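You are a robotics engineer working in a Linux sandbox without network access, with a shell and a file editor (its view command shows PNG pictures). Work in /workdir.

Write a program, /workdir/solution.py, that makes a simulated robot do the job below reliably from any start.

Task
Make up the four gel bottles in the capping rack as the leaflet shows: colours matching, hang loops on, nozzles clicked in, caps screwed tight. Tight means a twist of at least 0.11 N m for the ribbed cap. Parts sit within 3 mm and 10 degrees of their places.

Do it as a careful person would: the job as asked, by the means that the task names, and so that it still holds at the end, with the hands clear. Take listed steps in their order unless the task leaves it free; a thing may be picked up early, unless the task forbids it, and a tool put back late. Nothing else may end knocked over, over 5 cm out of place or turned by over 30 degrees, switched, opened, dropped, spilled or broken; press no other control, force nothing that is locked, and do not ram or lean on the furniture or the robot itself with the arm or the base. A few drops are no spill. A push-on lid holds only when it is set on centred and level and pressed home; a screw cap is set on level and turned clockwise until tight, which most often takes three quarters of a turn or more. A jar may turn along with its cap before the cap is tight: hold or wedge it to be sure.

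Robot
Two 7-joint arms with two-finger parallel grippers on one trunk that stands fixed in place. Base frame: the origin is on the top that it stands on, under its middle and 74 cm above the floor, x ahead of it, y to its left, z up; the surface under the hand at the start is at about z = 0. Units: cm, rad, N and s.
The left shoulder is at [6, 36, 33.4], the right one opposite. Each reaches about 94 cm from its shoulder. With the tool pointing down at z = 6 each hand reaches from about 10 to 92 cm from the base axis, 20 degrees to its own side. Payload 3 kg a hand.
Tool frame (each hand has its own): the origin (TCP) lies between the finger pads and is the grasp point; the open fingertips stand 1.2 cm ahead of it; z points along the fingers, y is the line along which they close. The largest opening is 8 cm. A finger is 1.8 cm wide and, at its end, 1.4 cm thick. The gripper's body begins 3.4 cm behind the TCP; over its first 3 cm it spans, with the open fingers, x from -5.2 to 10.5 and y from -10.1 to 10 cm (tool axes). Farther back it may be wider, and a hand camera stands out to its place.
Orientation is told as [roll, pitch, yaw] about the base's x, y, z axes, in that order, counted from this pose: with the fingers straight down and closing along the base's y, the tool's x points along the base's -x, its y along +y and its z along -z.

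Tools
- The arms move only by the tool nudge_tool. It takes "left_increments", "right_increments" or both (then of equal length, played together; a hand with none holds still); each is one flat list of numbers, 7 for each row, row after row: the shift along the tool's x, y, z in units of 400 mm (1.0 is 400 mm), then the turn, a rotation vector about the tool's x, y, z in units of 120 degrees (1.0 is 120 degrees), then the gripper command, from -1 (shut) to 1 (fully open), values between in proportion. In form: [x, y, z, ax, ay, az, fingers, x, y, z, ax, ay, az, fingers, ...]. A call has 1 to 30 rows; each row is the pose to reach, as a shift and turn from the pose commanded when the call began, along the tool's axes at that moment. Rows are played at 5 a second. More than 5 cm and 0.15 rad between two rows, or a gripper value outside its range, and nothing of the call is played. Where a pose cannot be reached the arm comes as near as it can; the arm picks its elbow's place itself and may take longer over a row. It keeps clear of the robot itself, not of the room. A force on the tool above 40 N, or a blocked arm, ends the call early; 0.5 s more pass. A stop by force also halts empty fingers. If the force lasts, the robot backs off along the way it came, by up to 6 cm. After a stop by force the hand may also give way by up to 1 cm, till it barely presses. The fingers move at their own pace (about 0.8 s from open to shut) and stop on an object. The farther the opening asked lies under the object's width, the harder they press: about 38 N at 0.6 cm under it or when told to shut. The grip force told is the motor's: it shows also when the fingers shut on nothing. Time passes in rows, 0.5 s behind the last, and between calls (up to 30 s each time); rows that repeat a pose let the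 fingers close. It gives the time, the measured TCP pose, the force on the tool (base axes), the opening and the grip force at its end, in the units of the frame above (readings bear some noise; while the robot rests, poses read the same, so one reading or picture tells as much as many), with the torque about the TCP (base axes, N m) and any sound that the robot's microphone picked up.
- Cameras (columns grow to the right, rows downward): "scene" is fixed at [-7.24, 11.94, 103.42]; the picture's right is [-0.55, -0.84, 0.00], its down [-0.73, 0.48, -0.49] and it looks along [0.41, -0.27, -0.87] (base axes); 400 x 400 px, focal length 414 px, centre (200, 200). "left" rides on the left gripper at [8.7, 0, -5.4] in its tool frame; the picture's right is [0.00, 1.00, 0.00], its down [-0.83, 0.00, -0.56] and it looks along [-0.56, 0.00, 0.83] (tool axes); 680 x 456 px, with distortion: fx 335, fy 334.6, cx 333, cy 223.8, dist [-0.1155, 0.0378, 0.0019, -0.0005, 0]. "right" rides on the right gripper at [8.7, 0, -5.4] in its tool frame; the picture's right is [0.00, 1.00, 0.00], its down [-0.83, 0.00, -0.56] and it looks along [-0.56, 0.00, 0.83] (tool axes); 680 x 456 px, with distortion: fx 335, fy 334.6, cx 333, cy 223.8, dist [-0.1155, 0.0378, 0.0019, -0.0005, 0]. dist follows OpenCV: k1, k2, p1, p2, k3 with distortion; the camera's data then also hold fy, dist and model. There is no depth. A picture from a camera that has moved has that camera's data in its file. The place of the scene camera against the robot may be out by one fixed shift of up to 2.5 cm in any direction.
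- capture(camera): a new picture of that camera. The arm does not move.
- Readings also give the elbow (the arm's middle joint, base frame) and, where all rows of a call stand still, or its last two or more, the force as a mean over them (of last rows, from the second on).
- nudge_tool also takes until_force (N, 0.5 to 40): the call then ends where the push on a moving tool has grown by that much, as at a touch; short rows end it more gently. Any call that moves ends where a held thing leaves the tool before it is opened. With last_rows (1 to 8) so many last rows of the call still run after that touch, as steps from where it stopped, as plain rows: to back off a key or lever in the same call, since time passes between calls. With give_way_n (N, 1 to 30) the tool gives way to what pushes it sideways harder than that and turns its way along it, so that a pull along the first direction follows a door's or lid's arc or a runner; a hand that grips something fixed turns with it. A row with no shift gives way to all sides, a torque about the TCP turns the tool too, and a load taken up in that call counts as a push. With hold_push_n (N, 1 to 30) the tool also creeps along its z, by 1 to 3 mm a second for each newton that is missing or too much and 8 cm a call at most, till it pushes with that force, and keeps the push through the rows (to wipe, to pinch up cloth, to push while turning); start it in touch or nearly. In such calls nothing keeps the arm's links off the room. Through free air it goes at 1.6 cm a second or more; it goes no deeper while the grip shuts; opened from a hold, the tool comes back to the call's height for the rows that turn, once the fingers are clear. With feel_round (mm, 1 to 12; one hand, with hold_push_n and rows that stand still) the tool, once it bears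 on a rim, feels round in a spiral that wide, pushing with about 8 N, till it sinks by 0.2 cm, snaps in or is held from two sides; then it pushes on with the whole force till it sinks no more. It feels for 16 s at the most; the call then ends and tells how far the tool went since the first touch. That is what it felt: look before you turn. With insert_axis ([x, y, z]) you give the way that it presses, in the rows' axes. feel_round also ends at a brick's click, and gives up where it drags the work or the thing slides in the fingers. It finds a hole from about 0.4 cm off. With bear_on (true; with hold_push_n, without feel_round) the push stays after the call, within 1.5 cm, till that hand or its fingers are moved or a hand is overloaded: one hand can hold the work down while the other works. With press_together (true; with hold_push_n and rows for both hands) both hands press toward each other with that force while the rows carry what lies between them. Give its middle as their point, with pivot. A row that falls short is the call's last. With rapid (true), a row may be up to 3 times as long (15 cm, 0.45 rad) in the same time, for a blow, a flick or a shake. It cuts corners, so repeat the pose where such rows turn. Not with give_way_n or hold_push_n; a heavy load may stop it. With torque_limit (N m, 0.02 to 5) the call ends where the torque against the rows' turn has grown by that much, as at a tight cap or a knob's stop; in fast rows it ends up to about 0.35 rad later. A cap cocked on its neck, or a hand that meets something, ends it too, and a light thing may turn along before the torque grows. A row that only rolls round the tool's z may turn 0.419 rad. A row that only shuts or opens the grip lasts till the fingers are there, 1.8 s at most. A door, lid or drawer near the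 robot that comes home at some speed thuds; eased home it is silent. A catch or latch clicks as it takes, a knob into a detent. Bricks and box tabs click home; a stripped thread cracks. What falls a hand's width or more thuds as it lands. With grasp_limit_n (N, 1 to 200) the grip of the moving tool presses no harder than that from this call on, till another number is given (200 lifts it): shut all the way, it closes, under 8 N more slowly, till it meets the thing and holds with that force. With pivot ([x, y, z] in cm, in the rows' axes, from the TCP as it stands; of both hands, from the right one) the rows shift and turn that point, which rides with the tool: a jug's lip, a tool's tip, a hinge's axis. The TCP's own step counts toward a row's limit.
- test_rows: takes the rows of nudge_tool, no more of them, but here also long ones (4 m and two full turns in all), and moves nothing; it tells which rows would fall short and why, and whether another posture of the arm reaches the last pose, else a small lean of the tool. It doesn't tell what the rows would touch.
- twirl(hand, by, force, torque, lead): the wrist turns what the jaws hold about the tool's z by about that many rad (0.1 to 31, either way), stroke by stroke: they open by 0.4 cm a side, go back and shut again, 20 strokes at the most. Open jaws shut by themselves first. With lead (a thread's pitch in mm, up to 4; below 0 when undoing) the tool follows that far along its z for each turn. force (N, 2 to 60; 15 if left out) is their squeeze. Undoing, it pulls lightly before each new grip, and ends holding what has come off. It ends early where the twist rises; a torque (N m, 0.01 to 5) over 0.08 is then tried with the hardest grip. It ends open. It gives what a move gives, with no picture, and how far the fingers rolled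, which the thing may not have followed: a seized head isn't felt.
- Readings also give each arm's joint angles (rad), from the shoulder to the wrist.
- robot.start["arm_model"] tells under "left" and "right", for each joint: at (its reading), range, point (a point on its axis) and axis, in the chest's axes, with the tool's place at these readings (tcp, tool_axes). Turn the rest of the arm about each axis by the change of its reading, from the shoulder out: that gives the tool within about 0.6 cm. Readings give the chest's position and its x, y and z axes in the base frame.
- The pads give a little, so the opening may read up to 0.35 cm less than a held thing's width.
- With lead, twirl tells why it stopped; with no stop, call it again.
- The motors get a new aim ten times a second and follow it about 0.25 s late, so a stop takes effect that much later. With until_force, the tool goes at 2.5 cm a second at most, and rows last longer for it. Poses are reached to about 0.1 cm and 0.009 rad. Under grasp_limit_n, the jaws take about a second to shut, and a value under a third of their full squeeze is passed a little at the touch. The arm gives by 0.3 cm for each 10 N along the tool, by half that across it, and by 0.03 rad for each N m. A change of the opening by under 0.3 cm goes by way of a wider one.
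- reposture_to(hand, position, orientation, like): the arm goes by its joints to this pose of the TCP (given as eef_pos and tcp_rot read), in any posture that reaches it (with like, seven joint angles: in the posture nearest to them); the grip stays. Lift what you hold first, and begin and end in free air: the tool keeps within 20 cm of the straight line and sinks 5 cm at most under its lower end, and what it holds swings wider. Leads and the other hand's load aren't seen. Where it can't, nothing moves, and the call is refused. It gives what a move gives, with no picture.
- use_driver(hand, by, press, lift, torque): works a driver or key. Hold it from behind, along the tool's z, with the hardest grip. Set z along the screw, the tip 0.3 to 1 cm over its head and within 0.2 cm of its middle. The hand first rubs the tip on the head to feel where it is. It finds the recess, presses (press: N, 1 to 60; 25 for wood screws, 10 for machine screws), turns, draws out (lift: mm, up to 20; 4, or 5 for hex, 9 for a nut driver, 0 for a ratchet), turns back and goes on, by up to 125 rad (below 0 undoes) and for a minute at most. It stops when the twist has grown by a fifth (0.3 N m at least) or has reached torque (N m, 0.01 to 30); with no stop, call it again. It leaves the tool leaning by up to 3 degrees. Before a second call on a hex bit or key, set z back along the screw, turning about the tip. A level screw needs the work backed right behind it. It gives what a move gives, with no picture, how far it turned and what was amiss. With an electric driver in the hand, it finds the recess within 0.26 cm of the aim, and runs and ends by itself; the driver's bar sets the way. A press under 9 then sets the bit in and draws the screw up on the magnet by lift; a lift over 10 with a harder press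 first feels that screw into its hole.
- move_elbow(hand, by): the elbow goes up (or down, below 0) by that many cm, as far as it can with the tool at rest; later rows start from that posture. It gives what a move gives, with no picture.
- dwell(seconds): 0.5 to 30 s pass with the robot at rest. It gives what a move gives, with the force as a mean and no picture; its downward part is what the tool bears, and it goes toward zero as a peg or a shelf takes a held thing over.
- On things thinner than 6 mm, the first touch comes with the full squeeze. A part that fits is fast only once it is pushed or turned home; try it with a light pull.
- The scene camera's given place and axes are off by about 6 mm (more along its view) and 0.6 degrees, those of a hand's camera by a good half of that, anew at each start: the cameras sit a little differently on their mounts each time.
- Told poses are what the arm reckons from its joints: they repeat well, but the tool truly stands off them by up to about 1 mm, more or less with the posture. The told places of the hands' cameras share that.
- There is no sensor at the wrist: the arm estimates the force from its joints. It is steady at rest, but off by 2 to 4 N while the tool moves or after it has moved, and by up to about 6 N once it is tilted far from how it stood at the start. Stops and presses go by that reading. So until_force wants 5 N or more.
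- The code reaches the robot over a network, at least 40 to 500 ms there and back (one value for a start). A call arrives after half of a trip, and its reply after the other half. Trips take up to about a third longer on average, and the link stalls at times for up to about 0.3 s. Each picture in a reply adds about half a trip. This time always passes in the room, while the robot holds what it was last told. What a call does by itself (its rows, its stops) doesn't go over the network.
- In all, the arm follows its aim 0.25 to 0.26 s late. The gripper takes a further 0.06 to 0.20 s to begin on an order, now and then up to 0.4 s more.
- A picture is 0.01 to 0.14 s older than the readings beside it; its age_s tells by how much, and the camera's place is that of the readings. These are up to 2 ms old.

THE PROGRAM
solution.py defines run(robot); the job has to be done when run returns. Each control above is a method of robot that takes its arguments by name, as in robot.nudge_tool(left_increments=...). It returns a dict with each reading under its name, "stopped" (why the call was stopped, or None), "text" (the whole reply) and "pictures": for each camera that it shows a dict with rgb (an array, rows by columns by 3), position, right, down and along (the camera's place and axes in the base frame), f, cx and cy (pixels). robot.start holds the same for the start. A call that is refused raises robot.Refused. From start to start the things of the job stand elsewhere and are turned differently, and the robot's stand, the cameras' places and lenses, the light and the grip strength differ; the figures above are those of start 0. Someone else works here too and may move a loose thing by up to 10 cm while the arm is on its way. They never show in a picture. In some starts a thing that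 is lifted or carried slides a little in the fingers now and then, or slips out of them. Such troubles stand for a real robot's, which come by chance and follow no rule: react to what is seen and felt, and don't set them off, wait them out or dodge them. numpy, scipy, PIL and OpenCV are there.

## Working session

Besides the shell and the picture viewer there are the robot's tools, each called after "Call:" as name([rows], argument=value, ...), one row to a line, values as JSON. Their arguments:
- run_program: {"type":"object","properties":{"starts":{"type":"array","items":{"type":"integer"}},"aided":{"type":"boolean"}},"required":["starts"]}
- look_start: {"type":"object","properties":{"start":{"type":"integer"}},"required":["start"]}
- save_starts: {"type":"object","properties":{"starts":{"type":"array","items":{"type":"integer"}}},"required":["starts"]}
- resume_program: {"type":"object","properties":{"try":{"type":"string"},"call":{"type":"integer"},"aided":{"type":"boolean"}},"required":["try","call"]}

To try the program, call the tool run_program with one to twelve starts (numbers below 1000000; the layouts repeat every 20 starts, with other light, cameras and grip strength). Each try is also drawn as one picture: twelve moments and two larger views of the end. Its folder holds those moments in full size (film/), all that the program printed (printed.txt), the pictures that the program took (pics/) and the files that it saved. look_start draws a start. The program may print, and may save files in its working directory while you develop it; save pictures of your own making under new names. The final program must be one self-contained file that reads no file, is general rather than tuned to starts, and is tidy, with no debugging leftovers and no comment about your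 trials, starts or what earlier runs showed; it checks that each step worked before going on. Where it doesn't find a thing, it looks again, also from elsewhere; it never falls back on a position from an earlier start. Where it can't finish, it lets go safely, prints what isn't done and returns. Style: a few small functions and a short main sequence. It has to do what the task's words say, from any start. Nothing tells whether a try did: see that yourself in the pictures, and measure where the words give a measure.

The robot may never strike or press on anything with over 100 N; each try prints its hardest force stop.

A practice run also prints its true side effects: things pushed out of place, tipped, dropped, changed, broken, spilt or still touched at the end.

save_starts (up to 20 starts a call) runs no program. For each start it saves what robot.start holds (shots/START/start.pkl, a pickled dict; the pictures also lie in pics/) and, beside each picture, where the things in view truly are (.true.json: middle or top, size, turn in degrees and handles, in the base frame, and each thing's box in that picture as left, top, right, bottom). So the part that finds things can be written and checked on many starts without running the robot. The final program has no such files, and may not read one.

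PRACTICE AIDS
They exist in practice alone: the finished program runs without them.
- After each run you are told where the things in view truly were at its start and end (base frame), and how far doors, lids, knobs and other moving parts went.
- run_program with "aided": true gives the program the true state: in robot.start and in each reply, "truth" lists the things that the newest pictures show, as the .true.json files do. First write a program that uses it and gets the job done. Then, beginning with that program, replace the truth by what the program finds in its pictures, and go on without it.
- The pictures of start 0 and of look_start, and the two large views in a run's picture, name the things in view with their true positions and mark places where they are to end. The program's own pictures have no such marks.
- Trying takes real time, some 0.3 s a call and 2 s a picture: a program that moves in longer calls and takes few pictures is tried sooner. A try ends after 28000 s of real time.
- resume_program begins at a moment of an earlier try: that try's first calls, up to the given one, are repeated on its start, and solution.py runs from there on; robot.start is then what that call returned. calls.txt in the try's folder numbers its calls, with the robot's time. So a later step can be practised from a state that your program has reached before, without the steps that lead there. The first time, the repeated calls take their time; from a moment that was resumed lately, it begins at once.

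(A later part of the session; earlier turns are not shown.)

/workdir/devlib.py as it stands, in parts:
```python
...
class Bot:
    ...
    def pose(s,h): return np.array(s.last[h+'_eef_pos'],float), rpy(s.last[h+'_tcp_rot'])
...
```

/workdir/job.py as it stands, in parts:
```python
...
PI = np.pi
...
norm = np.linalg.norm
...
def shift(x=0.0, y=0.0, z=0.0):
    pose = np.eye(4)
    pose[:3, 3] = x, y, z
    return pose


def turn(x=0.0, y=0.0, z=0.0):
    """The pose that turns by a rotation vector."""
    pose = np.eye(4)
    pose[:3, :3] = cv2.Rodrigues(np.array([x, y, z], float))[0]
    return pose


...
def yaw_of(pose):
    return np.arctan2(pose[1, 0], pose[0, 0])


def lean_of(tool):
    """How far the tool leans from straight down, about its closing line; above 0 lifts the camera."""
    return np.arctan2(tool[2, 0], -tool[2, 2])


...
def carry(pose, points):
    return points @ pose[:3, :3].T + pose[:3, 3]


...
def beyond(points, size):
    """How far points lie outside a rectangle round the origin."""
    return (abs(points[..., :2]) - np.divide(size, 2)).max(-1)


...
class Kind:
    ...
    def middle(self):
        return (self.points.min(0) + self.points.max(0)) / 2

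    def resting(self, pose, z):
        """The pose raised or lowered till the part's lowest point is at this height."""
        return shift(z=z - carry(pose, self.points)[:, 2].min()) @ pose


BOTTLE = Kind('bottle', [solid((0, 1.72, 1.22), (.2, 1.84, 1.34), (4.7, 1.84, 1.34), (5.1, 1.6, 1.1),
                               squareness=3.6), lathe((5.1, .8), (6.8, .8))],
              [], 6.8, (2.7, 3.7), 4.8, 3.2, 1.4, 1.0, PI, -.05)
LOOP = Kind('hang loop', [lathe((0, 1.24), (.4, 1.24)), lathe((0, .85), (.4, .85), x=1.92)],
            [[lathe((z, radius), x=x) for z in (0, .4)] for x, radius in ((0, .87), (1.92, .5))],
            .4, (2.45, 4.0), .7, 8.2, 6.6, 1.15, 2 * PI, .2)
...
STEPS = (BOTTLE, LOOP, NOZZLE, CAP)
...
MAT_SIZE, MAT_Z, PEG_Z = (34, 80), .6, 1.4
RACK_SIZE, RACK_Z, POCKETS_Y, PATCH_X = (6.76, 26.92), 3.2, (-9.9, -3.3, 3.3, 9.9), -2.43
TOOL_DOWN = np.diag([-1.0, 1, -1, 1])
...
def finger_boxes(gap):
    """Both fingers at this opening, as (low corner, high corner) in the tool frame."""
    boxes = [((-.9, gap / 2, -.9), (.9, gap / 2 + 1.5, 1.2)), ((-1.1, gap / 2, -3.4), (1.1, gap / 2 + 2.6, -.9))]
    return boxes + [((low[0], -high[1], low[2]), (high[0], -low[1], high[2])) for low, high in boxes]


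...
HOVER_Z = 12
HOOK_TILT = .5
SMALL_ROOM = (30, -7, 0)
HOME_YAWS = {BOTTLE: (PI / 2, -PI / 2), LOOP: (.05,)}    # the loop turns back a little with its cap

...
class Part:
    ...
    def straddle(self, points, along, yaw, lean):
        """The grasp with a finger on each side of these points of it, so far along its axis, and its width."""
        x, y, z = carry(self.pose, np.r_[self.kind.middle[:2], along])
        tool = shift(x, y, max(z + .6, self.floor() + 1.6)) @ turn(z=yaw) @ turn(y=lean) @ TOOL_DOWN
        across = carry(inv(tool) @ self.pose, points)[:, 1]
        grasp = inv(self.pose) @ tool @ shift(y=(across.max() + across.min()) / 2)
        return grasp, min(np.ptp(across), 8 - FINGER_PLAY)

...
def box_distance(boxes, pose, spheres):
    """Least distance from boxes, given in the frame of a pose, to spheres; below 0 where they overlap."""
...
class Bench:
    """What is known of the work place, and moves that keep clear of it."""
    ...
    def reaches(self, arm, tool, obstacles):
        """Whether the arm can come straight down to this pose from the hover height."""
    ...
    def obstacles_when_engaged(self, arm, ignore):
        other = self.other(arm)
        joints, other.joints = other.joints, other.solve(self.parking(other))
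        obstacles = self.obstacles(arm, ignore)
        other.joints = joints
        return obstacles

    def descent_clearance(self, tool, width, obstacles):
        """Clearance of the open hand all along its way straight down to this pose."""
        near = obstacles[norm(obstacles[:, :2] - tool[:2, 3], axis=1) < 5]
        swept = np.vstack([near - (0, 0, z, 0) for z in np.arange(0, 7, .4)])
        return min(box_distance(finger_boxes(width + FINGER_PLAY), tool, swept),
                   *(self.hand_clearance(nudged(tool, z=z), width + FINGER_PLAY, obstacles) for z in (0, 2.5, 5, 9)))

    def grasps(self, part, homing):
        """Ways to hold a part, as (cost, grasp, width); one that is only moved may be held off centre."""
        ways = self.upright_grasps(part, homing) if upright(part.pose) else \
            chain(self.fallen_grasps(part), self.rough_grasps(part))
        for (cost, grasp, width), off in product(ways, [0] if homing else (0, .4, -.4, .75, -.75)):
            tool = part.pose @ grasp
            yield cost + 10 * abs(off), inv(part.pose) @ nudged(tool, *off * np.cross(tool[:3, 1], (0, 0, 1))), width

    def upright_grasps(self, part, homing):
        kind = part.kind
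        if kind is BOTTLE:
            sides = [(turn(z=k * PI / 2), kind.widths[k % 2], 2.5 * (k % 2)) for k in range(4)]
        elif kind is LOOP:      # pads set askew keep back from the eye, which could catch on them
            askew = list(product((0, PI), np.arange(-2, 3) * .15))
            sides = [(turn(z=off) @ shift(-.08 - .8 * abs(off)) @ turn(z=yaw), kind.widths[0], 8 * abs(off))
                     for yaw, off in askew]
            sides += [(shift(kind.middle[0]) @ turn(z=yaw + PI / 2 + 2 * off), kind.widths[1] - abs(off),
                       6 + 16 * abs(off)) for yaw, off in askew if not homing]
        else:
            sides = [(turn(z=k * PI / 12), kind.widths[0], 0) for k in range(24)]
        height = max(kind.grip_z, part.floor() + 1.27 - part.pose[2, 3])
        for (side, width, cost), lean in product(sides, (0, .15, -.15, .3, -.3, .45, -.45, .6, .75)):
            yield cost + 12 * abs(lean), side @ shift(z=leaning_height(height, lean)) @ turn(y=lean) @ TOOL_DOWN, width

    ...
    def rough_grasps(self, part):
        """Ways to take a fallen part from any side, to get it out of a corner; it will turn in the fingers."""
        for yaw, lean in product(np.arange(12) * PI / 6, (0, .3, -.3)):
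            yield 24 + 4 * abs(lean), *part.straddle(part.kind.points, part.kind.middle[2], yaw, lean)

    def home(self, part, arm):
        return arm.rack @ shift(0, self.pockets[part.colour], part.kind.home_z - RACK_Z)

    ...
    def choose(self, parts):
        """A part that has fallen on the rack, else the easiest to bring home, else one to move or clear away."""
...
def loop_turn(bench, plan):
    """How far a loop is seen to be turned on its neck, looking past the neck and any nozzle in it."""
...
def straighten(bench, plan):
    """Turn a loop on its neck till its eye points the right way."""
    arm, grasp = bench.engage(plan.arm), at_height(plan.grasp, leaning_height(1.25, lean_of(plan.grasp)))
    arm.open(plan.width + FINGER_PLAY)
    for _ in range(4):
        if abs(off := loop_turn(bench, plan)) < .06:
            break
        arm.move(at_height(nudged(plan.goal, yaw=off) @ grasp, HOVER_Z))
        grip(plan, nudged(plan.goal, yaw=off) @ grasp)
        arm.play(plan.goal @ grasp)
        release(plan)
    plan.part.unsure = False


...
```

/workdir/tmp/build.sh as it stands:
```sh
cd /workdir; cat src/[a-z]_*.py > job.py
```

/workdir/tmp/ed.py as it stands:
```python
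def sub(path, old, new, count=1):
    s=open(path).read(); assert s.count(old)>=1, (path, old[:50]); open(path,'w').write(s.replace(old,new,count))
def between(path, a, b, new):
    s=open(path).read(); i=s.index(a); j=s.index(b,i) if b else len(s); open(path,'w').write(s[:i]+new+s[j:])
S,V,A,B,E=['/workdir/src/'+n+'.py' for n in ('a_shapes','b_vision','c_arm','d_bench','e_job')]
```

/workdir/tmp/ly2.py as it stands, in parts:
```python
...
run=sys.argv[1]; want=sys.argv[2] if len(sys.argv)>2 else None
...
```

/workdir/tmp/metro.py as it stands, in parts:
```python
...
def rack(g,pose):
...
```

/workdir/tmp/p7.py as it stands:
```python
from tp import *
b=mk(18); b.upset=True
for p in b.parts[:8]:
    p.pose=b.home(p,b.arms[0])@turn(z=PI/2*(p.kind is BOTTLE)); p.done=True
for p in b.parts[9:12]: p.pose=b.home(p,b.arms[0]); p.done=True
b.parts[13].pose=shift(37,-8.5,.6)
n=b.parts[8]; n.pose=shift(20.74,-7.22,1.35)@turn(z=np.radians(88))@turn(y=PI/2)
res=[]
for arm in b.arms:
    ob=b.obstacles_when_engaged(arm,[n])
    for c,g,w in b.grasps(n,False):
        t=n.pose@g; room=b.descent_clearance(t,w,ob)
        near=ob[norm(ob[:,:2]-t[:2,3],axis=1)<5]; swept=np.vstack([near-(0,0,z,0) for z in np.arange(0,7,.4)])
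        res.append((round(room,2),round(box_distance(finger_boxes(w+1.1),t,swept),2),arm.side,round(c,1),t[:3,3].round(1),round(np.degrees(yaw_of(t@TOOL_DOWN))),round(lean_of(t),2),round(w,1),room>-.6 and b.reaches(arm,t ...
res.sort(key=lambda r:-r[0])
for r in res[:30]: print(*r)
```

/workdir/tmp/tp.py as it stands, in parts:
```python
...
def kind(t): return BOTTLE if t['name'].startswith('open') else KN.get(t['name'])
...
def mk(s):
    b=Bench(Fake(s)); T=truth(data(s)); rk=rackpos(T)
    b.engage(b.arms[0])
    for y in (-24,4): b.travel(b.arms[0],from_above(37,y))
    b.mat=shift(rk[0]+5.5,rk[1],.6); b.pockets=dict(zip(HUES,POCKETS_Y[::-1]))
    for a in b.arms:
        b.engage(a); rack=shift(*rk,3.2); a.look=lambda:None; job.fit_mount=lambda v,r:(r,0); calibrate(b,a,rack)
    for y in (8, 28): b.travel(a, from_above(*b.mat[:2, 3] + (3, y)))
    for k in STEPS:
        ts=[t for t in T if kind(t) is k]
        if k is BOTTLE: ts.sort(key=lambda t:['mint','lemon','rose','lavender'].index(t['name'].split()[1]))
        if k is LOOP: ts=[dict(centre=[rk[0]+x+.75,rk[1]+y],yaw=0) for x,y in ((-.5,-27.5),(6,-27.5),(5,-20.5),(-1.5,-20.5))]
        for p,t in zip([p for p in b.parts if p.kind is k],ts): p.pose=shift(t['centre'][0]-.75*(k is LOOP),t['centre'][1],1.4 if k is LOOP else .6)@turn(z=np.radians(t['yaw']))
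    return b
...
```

View /workdir/runs/049_start138/film.png

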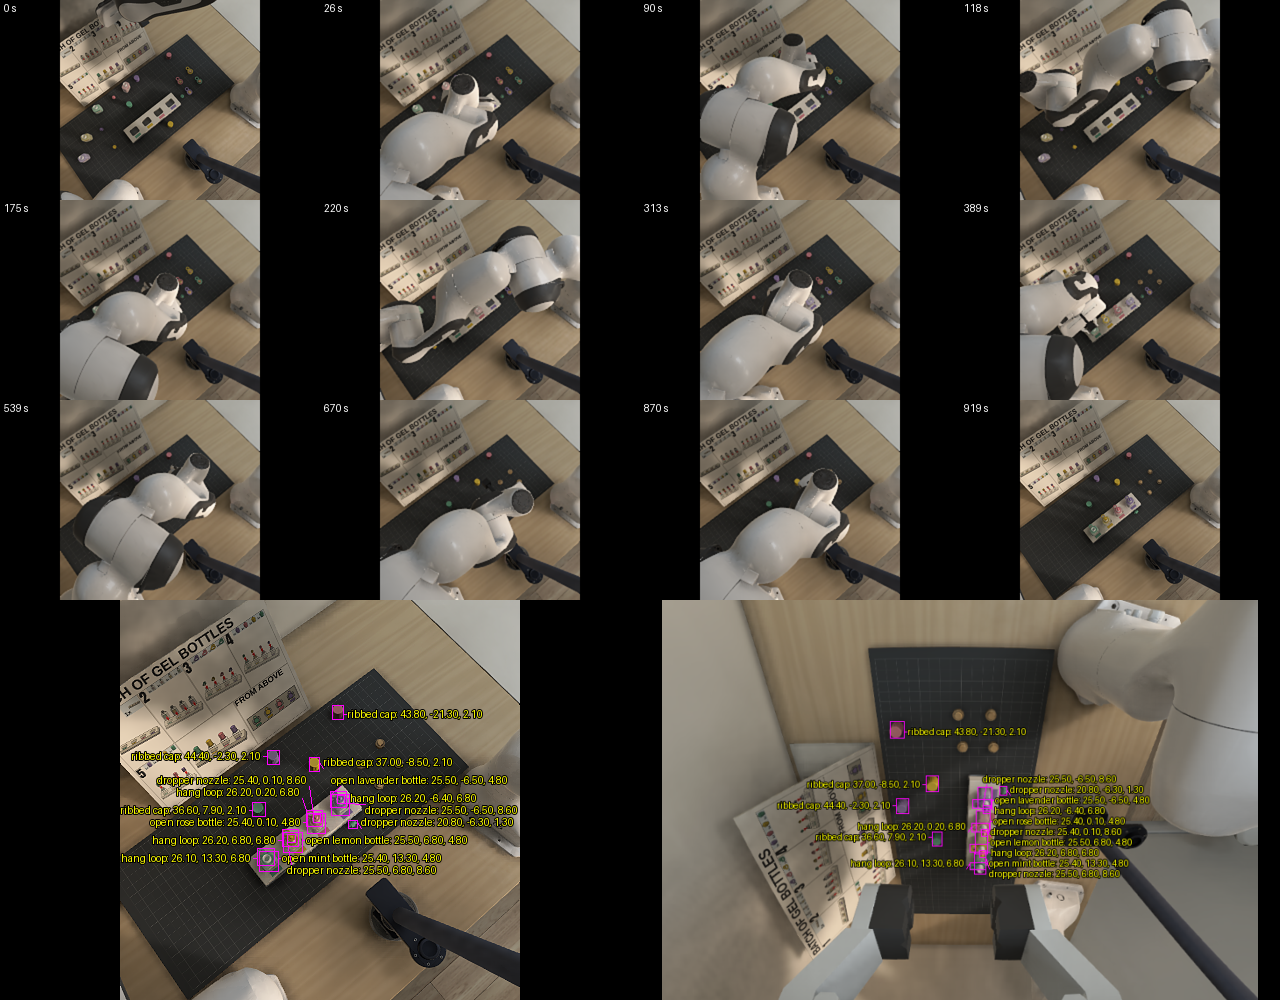

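```bash
cd /workdir; cat tmp/ly2.py; cat > tmp/ly3.py <<'EOF'
import subprocess,glob,re,sys
rows=[]
for r in sorted(glob.glob('/workdir/runs/04[4-9]_*')):
    try: out=subprocess.run(['python3','/workdir/tmp/ly2.py',r.split('/')[-1]],capture_output=True,text=True).stdout
    except Exception: continue
    H={l.split(' [')[0]:eval('['+l.split(' [',1)[1]) for l in out.splitlines() if ' [' in l}
    for k,col in zip((7,5,3,1),('mint','lemon','rose','lavender')):
        pass
    print(r.split('/')[-1],' | '.join(k.replace('open ','').replace('hang ','').replace(' bottle','')+':'+','.join(f'{v:.0f}' for _,v in h) for k,h in sorted(H.items(),key=lambda e:(e[0][-1],e[0]))))
EOF
python3 tmp/ly3.py | cut -c1-210
```

```text
# history of the true yaw of every loop in the rack, from the stored views
import sys,pickle,numpy as np
run=sys.argv[1]; want=sys.argv[2] if len(sys.argv)>2 else None
st=pickle.load(open(f'/workdir/runs/{run}/store.pkl','rb'))
last={}
for name,n,d in st:
    if name=='view' and d['truth']:
        for t in d['truth']:
            if 'centre' in t and t['centre'][2]>4.5 and t['centre'][2]<7.2 and ('loop' in t['name'] or 'bottle' in t['name']) and t['tilt']<10:
                key=t['name']+str(round(t['centre'][1]/3.3))
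                y=t['yaw'] if 'loop' in t['name'] else t['yaw']%180-90
                if key not in last or last[key][-1][1]!=y: last.setdefault(key,[]).append((n,y))
for k,v in last.items():
    if not want or want in k: print(k,v)
044_start109 
045_start109 
046_start109 
047_start109 
048_start110 loop-1:6,5,1 | loop1:2,-3 | lemon1:-1,-5 | rose-1:-2,-1,-2,-6 | mint2:0 | loop-3:3,0 | loop3:4,-1 | lavender-3:-1,-3,-5 | mint3:0,-5
048_start111 loop-1:2,3,1 | loop1:3,4,1 | lemon1:-1,-3 | rose-1:0,-4 | loop-2:2 | loop-3:16,3,1 | loop3:3,-4 | lavender-3:0,-2,-5 | mint3:1,-6
048_start112 loop0:-2 | lemon0:0 | loop-1:4 | loop1:5,4 | lemon1:0,-5 | rose-1:0,-5 | loop-2:4,-1 | loop2:-3 | mint2:2 | loop-3:7,3 | loop3:7,2,3 | lavender-3:1,-4 | mint3:2,-4 | loop-4:3,-2
048_start113 loop-1:2 | loop1:0,-2,3,-1 | lemon-1:-2,-3 | mint1:0,-4 | loop-3:-1,0,-4 | rose-3:-2,-5 | loop-5:5,0 | lavender-5:-1,-6
048_start114 loop0:2,0,1,-1 | rose0:-1,0,-1,-3 | loop-2:4,6,1 | loop2:3,5,3 | lavender-2:-1,0,-4 | lemon2:-2,-4 | loop4:8,4,6,0 | mint4:0,-5
048_start115 loop1:2,4,1 | lavender1:0,-3 | loop3:2,3,-2 | rose3:2,1,-3 | loop5:3,2,1,-3 | lemon5:0,-1,-3 | loop7:4,3 | mint7:-2,-3
048_start116 loop-1:5,-3 | loop1:4,1 | lemon-1:3,2,-5 | mint1:0,-3 | loop-3:-6,2,3,2,-5 | rose-3:2,1,-5 | loop-5:5,1 | lavender-5:-1,-4
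048_start117 loop0:2,-4 | rose0:0,-5 | loop-2:1,-3 | loop2:1,2,0 | lavender-2:0,-3 | lemon2:-2,-3 | loop4:3,-1 | mint4:0,1,-4
048_start118 loop0:5,-2 | rose0:1,2,1,-4 | loop-2:4,-1 | lavender-2:0,-4 | lemon2:2,0,-4 | loop4:2,-2 | mint4:-2,-6
048_start119 loop0:3 | lavender0:0 | loop2:1 | rose2:0 | loop4:3 | lemon4:-2 | loop6:4 | mint6:0,-1
048_start129 loop-1:6,1 | loop1:3,2,-4 | lemon-1:3,1,-3 | mint1:1,-5,-6 | loop-3:5,7,6,5 | rose-3:-1,-2,-3 | loop-5:5,1 | lavender-5:-1,-5
048_start133 loop-1:2,1,-3 | loop1:11,3,-3 | lemon-1:1,-3 | mint1:1,-4 | loop-3:2,-3 | rose-3:-1,0,-4 | loop-5:4,5,2 | lavender-5:0,-1,-3
049_start122 loop-1:4,5,6,4 | loop1:4,-2 | lemon1:1,0,1,-5 | rose-1:-1,-3 | loop-3:5,4,2 | loop3:3,4,-1 | lavender-3:-1,-4 | mint3:-2,-1,0,-5 | lavender-4:0,-1
049_start124 loop-1:3,4,1 | loop1:25,2,5,3 | lemon-1:1,-2 | mint1:-1,-3,-4,-3,-4 | loop-3:3,2,3,-2 | rose-3:0,-4 | loop-5:3,4,1 | lavender-5:1,-1,-4
049_start125 loop-1:2,0 | loop1:3,-1 | lemon-1:0,-1,-3 | mint1:0,1,0,-3 | loop-3:2,-4 | rose-3:0,-5 | loop-5:3,4,-2 | lavender-5:1,0,-5
049_start131 loop-1:2,5 | loop1:5,4,-1 | lemon1:2,1,-4 | rose-1:-3,-2 | loop-3:3,6,1 | loop3:4,2,3,1,-2 | lavender-3:-1,-2,-6 | mint3:1,0,-4
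049_start132 loop-1:1,0 | loop1:1,8,4 | lemon1:-3,-1,-5 | rose-1:-2,-3 | loop-2:1 | rose-2:0 | loop-3:4,0 | loop3:4,3,-3 | lavender-3:0,-1,-5 | mint3:2,3,-3 | lavender-4:-1
049_start135 loop1:4,3,4,-3 | lavender1:2,1,-5 | loop3:2,-3 | rose3:1,-3 | loop5:5,0 | lemon5:1,-4 | loop7:6,9,8 | mint7:0,-1,0,-1
049_start138 loop0:4,5 | rose0:0,1 | loop-2:2 | loop2:1,2 | lavender-2:-1 | lemon2:1 | loop4:4 | mint4:3
049_start139 loop0:-5,2,-2 | lavender0:0,-4 | loop2:3,-2 | rose2:1,-4 | loop4:2,1,-3 | lemon4:0,-1,-2,-1,-5 | loop6:3,2,-2 | mint6:0,-4
049_start153 loop-1:2,1,-4 | loop1:2,-3 | lemon-1:0,-5 | mint1:0,-4 | rose-3:-2,-5 | loop-5:3,-1 | lavender-5:-1,-4
049_start159 loop0:4,3,1 | lavender0:0,-2 | loop2:3,4,-1 | rose2:1,-3 | loop4:-1,3,-2 | lemon4:-1,-2,-6 | loop6:4,3,4,1 | mint6:0,-1,-4
```

```bash
cd /workdir/tmp; cat > p8.py <<'EOF'
from tp import *
rng=np.random.default_rng(int(sys.argv[1]))
def rough(leans,n):
    def f(self,part):
        for yaw, lean in product(np.arange(n) * 2*PI / n, leans):
            yield 24 + 4 * abs(lean), *part.straddle(part.kind.points, part.kind.middle[2], yaw, lean)
    return f
SETS=[rough((0,.3,-.3),12),rough((0,.3,-.3,.5,.7),12),rough((0,.15,-.15,.3,-.3,.45,.6,.75),24)]
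def top(b,n,f):
    Bench.rough_grasps=f; res=[]
    for arm in b.arms:
        ob=b.obstacles_when_engaged(arm,[n])
        for c,g,w in sorted(b.grasps(n,False),key=lambda e:e[0]):
            t=n.pose@g; near=ob[norm(ob[:,:2]-t[:2,3],axis=1)<6]
            if box_distance(finger_boxes(w+1.1),t,near)<-.3: continue
            room=b.descent_clearance(t,w,ob)
            if room>max(res+[-.3]) and b.reaches(arm,t,ob):
                res.append(room)
                if room>.4: return room
    return max(res+[-1])
for s in map(int,sys.argv[2:]):
    b=mk(s); b.upset=True; rk=b.arms[0].rack[:2,3]
    for i in range(12):
        k=1+i%3; kind=STEPS[k]
        for p in b.parts:
            p.done=STEPS.index(p.kind)<=k; p.pose=b.home(p,b.arms[0])@turn(z=PI/2*(p.kind is BOTTLE)) if p.done else None
        n=b.parts[4*k+rng.integers(4)]; n.done=False
        while True:
            n.pose=kind.resting(shift(*rk+rng.uniform(-1,1,2)*(8,18),0)@turn(z=rng.uniform(0,7))@(turn(y=PI/2) if kind is not LOOP else np.eye(4)),MAT_Z)
            d=beyond(carry(n.pose,kind.points)-(*rk,0),RACK_SIZE).min()
            if 0<d<2.5: break
        print(s,kind.name,(carry(n.pose,kind.middle)[:2]-rk).round(1),round(d,1),[round(top(b,n,f),2) for f in SETS[:1 if kind is LOOP else 3]],flush=True)
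EOF
(OMP_NUM_THREADS=1 timeout 550 python3 p8.py 1 18 2 19 > o1.txt & OMP_NUM_THREADS=1 timeout 550 python3 p8.py 2 0 15 3 > o2.txt; wait); cat o1.txt o2.txt | sed 's/np.float64//g' | awk '{printf "%s;  ", $0} NR%2==0 {print ""}'
```

```text
18 hang loop [-5.7 -2.7] 1.2 [(0.52)];  18 nozzle [-5.5  3.7] 1.3 [(-0.25), (0.05), (-0.05)];  
18 cap [ -1.  -17.2] 2.0 [(0.74), (0.74), (0.43)];  18 hang loop [5.5 4.1] 0.9 [(0.47)];  
18 nozzle [-5.6 10.5] 1.4 [-1, -1, (0.29)];  18 cap [  5.7 -12. ] 0.5 [(0.55), (0.55), (0.55)];  
18 hang loop [-6.  12.6] 0.6 [(0.07)];  18 nozzle [ 5.7 -0.1] 1.5 [(0.57), (0.57), (0.64)];  
18 cap [ -2.  -16.4] 1.2 [(0.7), (0.7), (0.45)];  18 hang loop [ -4.1 -14.6] 0.1 [(0.48)];  
18 nozzle [-6.6 -9.8] 2.4 [(0.19), (0.7), (0.66)];  18 cap [5.6 3.7] 0.6 [(0.51), (0.51), (0.51)];  
2 hang loop [ -0.7 -15.4] 0.5 [(0.71)];  2 nozzle [ -5.5 -13.6] 1.0 [(0.29), (0.29), (0.64)];  
2 cap [-5.6 12.9] 0.4 [(0.11), (0.11), (0.52)];  2 hang loop [  7.7 -10.3] 2.4 [(0.61)];  
2 nozzle [  6.  -16.5] 2.2 [(0.56), (0.56), (0.56)];  2 cap [ -7. -11.] 1.7 [(0.61), (0.61), (0.61)];  
2 hang loop [5.4 3.6] 0.0 [(0.22)];  2 nozzle [ 5.4 -8.5] 0.9 [(0.57), (0.57), (0.57)];  
2 cap [  2.2 -15.4] 0.2 [(0.71), (0.71), (0.41)];  2 hang loop [  6.5 -12.8] 1.3 [(0.73)];  
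2 nozzle [ 6.5 16. ] 2.2 [(0.56), (0.56), (0.56)];  2 cap [ -2.7 -15.8] 0.5 [(0.45), (0.45), (0.45)];  
19 hang loop [  0.9 -16.7] 2.1 [(0.41)];  19 nozzle [ -6.1 -14.2] 1.8 [(0.61), (0.61), (0.61)];  
19 cap [-7.2 14. ] 2.2 [(1.08), (1.08), (0.44)];  19 hang loop [ -6.9 -14. ] 1.5 [(0.68)];  
19 nozzle [ 5.9 10.4] 1.5 [(0.56), (0.56), (0.56)];  19 cap [ -6.3 -15. ] 1.4 [(0.43), (0.43), (0.84)];  
19 hang loop [ -7.2 -11.3] 2.3 [(0.43)];  19 nozzle [-6.6 -9.6] 2.4 [(0.24), (0.24), (0.25)];  
19 cap [-6.6 -4.3] 1.5 [(0.15), (0.41), (0.48)];  19 hang loop [  2.9 -16. ] 1.1 [(0.46)];  
19 nozzle [  4.7 -14. ] 0.3 [(0.56), (0.56), (0.56)];  19 cap [  4.8 -13. ] 0.5 [(0.84), (0.84), (0.84)];  
0 hang loop [6.8 6.9] 1.5 [(0.59)];  0 nozzle [-5.9 -6. ] 1.4 [(0.51), (0.51), (0.51)];  
0 cap [ 5.8 -6.3] 0.8 [(0.51), (0.51), (0.51)];  0 hang loop [ -5.6 -10.8] 0.2 [(0.85)];  
0 nozzle [4.6 5.5] 0.2 [(0.43), (0.43), (0.43)];  0 cap [ 5.5 -1.5] 0.7 [(0.69), (0.69), (0.69)];  
0 hang loop [ 5.7 12.4] 0.4 [(0.78)];  0 nozzle [-4.4  4.4] 0.2 [(-0.11), (-0.11), (0.3)];  
0 cap [6.1 7.9] 0.9 [(0.88), (0.88), (0.51)];  0 hang loop [-6.6 -7.2] 1.2 [(0.57)];  
0 nozzle [-6.8 -7.3] 2.4 [(0.51), (0.51), (0.42)];  0 cap [  6.6 -13.5] 1.4 [(0.51), (0.51), (0.51)];  
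15 hang loop [-2.7 15.1] 0.0 [(0.59)];  15 nozzle [  4.6 -14.7] 0.7 [(1.05), (1.05), (0.43)];  
15 cap [  5.9 -15.3] 1.6 [(0.42), (0.42), (0.42)];  15 hang loop [ 5.3 -3. ] 0.1 [(-0.0)];  
15 nozzle [-5.7 -8.8] 1.3 [-1, (0.37), (0.65)];  15 cap [  6.4 -13.1] 1.2 [(0.51), (0.51), (0.51)];  
15 hang loop [  2.4 -15. ] 0.2 [(0.68)];  15 nozzle [ 6.7 -8.4] 2.4 [(0.68), (0.68), (0.58)];  
15 cap [ 1.5 15.2] 0.0 [(0.42), (0.42), (0.42)];  15 hang loop [ 3.6 17.7] 2.3 [(1.17)];  
15 nozzle [  6.3 -12.9] 2.0 [(0.41), (0.41), (0.51)];  15 cap [ 4.8 14.8] 0.4 [(0.74), (0.74), (0.74)];  
3 hang loop [-6.3 12.2] 1.0 [(0.47)];  3 nozzle [ -3.7 -16.1] 1.6 [(0.55), (0.55), (0.55)];  
3 cap [-5.7  9.4] 0.6 [(0.08), (0.62), (0.79)];  3 hang loop [-4.  17.5] 2.3 [(0.55)];  
3 nozzle [ 4.7 -8.4] 0.3 [(0.49), (0.49), (0.49)];  3 cap [-6.3 -3.7] 1.1 [(0.23), (0.62), (0.56)];  
3 hang loop [ -7.6 -11.5] 2.3 [(0.8)];  3 nozzle [ -5.6 -12.3] 1.3 [(0.58), (0.58), (0.58)];  
3 cap [ -5.4 -16.1] 2.0 [(0.56), (0.56), (1.03)];  3 hang loop [  4.9 -16.6] 1.6 [(0.49)];  
3 nozzle [-2.4 16.7] 2.2 [(0.46), (0.46), (0.46)];  3 cap [-5.9  9.9] 1.2 [(0.23), (0.52), (0.44)];  
```

```bash
cd /workdir/tmp; python3 - <<'EOF'
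from ed import *
sub(B, "product(np.arange(12) * PI / 6, (0, .3, -.3)):", "product(np.arange(24) * PI / 12, LEANS):")
sub(B, "product(sides, (0, .15, -.15, .3, -.3, .45, -.45, .6, .75)):", "product(sides, LEANS):")
sub(B, "HOOK_TILT = .5\n", "HOOK_TILT = .5\nLEANS = (0, .15, -.15, .3, -.3, .45, -.45, .6, .75)\n")
sub(B, "LOOP: (.05,)}", "LOOP: (.04,)}")
sub(E, "loop_turn(bench, plan)) < .06:", "loop_turn(bench, plan)) < .05:")
EOF
sh build.sh; cd /workdir/tmp; grep -n "LEANS\|(.04,)\|< .05:" ../job.py; cat >> p7.py <<'EOF'
t0=time.time(); pl=b.choose([n]); t=n.pose@pl.grasp
print('chosen',pl.arm.side,round(pl.cost,1),round(pl.room,2),t[:3,3].round(1),round(np.degrees(yaw_of(t@TOOL_DOWN))),round(lean_of(t),2),pl.goal[:3,3].round(1),round(time.time()-t0,1),'s')
EOF
python3 p7.py | (head -6; tail -1)
```

```text
712:LEANS = (0, .15, -.15, .3, -.3, .45, -.45, .6, .75)
714:HOME_YAWS = {BOTTLE: (PI / 2, -PI / 2), LOOP: (.04,)}    # the loop turns back a little with its cap
953:        for (side, width, cost), lean in product(sides, LEANS):
970:        for yaw, lean in product(np.arange(24) * PI / 12, LEANS):
1467:        if abs(off := loop_turn(bench, plan)) < .05:
0.79 0.79 right 32.7 [20.  -6.2  2.2] 0 -0.3 2.0 False
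0.79 0.79 left 32.7 [20.  -6.2  2.2] 0 -0.3 2.0 False
0.52 0.52 right 34.5 [20.  -6.2  2.2] 180 0.75 2.0 False
0.52 0.52 left 34.5 [20.  -6.2  2.2] 180 0.75 2.0 False
0.45 0.45 right 29.2 [20.4 -6.2  2.2] 0 -0.3 2.0 False
0.45 0.45 left 29.2 [20.4 -6.2  2.2] 0 -0.3 2.0 False
```

```bash
cd /workdir; cat dev.py | head -120; cat tmp/expsol.py | head -80
```

```text
"""Development harness: logging proxy around the robot and tracing of job functions."""
import sys, time, pickle, traceback, functools
import numpy as np
np.set_printoptions(precision=2, suppress=True, linewidth=200)
class Proxy:
    def __init__(s, robot):
        s._r=robot; s.start=robot.start; s.Refused=robot.Refused; s.n=0; s.t=0; s.truth=robot.start.get('truth'); s.pics=0
    def __getattr__(s, name):
        f=getattr(s._r,name)
        def g(**kw):
            s.n+=1
            try: r=f(**kw)
            except s.Refused as e:
                print(f'  #{s.n} {name} REFUSED {e}'); raise
            s.t=r.get('time',s.t)
            if r.get('truth') is not None: s.truth=r['truth']
            if name=='capture':
                print(f'  #{s.n} capture {kw["camera"]}'); return r
            h=kw.get('hand') or ('left' if 'left_increments' in kw else 'right')
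            ex={k:v for k,v in kw.items() if k not in('hand','left_increments','right_increments','position','orientation','like')}
            txt=r.get('text',''); heard=[l for l in txt.split('\n') if 'heard' in l or 'leant' in l]
            if h+'_eef_pos' in r:
                print(f'  #{s.n} t{s.t:.1f} {name[:6]} {h[0]} {r[h+"_eef_pos"]} rot{r[h+"_tcp_rot"]} F{r[h+"_force"]} gap {r[h+"_finger_gap"]} {ex or ""} {"STOP "+r["stopped"][:90] if r["stopped"] else ""} {heard or ""}')
            return r
        return g
def trace(job,name,fmt,owner=None):
    owner=owner or job; f=getattr(owner,name)
    @functools.wraps(f)
    def g(*a,**k):
        t=time.process_time(); r=f(*a,**k)
        m=fmt(r,*a,**k)
        if m: print(f'{name} ({time.process_time()-t:.1f}s): {m}')
        return r
    setattr(owner,name,g)
def P(job,pose):
    if pose is None: return 'None'
    return f'{pose[:3,3]} yaw {np.degrees(job.yaw_of(pose)):.1f} zz {pose[2,2]:.3f}'
def near(px,pose,kind=None):
    if not px.truth or pose is None: return ''
    ts=[t for t in px.truth if 'centre' in t and (kind is None or kind.name.split()[-1] in t['name'])]
    if not ts: return ''
    t=min(ts,key=lambda t:np.linalg.norm(np.array(t['centre'][:2])-pose[:2,3]))
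    return f' | true {t["centre"]} yaw {t.get("yaw")} tilt {t.get("tilt")}'
def main(job,devtrace,robot):
    import builtins
    log=open('log.txt','w',buffering=1); real=builtins.print
    def lp(*a,**k): real(*a,**k,file=log)
    def both(*a,**k): real(*a,**k); lp(*a,**k)
    globals()['print']=lp; devtrace.print=lp; job.print=both
    px=Proxy(robot); px.store=[]; devtrace.install(job,px)
    try: job.run(px)
    except Exception:
        lp(traceback.format_exc()); real(traceback.format_exc()[-600:])
    finally: pickle.dump(px.store,open('store.pkl','wb'))
import sys; sys.path.insert(0,'/workdir')
import importlib, job, dev, devtrace, dropx
def run(robot):
    for m in (job,dev,devtrace,dropx): importlib.reload(m)
    class T:
        @staticmethod
        def install(job,px): devtrace.print=dev.print; devtrace.install(job,px); dropx.install(job,px,None)
    dev.main(job, T, robot)
```

```bash
cd /workdir/tmp; python3 p7.py | tail -1; cat ../dropx.py
```

```text
chosen left 34.3 0.23 [20.4 -6.2  2.2] 180 0.6 [39.9 18.4  1.4] 29.4 s
"""Experiment: let parts fall near the end of their carry, inside the whole job."""
import numpy as np
SHARE=.3; BACK=(2,40)
def install(job,px,log):
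    from job import shift,turn,nudged,at_height,norm,Trouble
    rng=np.random.default_rng(int(abs(px.start['left_eef_pos'][0])*1000)+1)
    real=job.insert; dropped=set()
    def insert(bench,plan):
        arm,part=plan.arm,plan.part
        if part not in dropped and rng.random()<SHARE:
            dropped.add(part); part.sent=plan
            tool=at_height(plan.goal,job.HOVER_Z)@plan.held
            way=(arm.tool-tool)[:2,3]; back=min(rng.uniform(*BACK),norm(way))
            tool=nudged(tool,*way/norm(way)*back,rng.uniform(0,1))
            try: bench.travel(arm,tool)
            except Trouble: return real(bench,plan)
            gap=arm.gap; arm.fingers=(gap+.7)/4-1; arm.play(arm.aim,rest=2); arm.shut(); px.dwell(seconds=1.5)
            px.capture(camera=arm.side); ts=list(px.truth); px.capture(camera='scene'); ts+=px.truth
            known=[job.carry(p.pose,p.kind.middle) for p in bench.parts if p.pose is not None and p.kind is part.kind]
            ts=[t for t in ts if 'centre' in t and part.kind.name.split()[-1] in t['name'] and 'rack' not in t['name'] and all(norm(k-t['centre'])>.8 for k in known)]
            ts.sort(key=lambda t:norm(np.array(t['centre'][:2])-tool[:2,3]))
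            rel=lambda c:(np.array(c)-(*bench.home(part,arm)[:2,3],0)).round(1).tolist()
            job.print(f'DROP #{px.n} {part} {back:.0f} ->',*[(rel(t['centre']),t['tilt']) for t in ts[:1]])
            raise Trouble('forced slip')
        dropped.add(part)
        return real(bench,plan)
    job.insert=insert
    pr=job.print
    job.print=lambda *a,**k:pr(*[str(x).replace('Trouble with the ','!')[:75] for x in a],**k) if 'forced' not in str(a[0]) else None
```

Call:
resume_program(try="049_start138", call=0, aided=true)

```text
refused: call: 1 to 469 in that try
```

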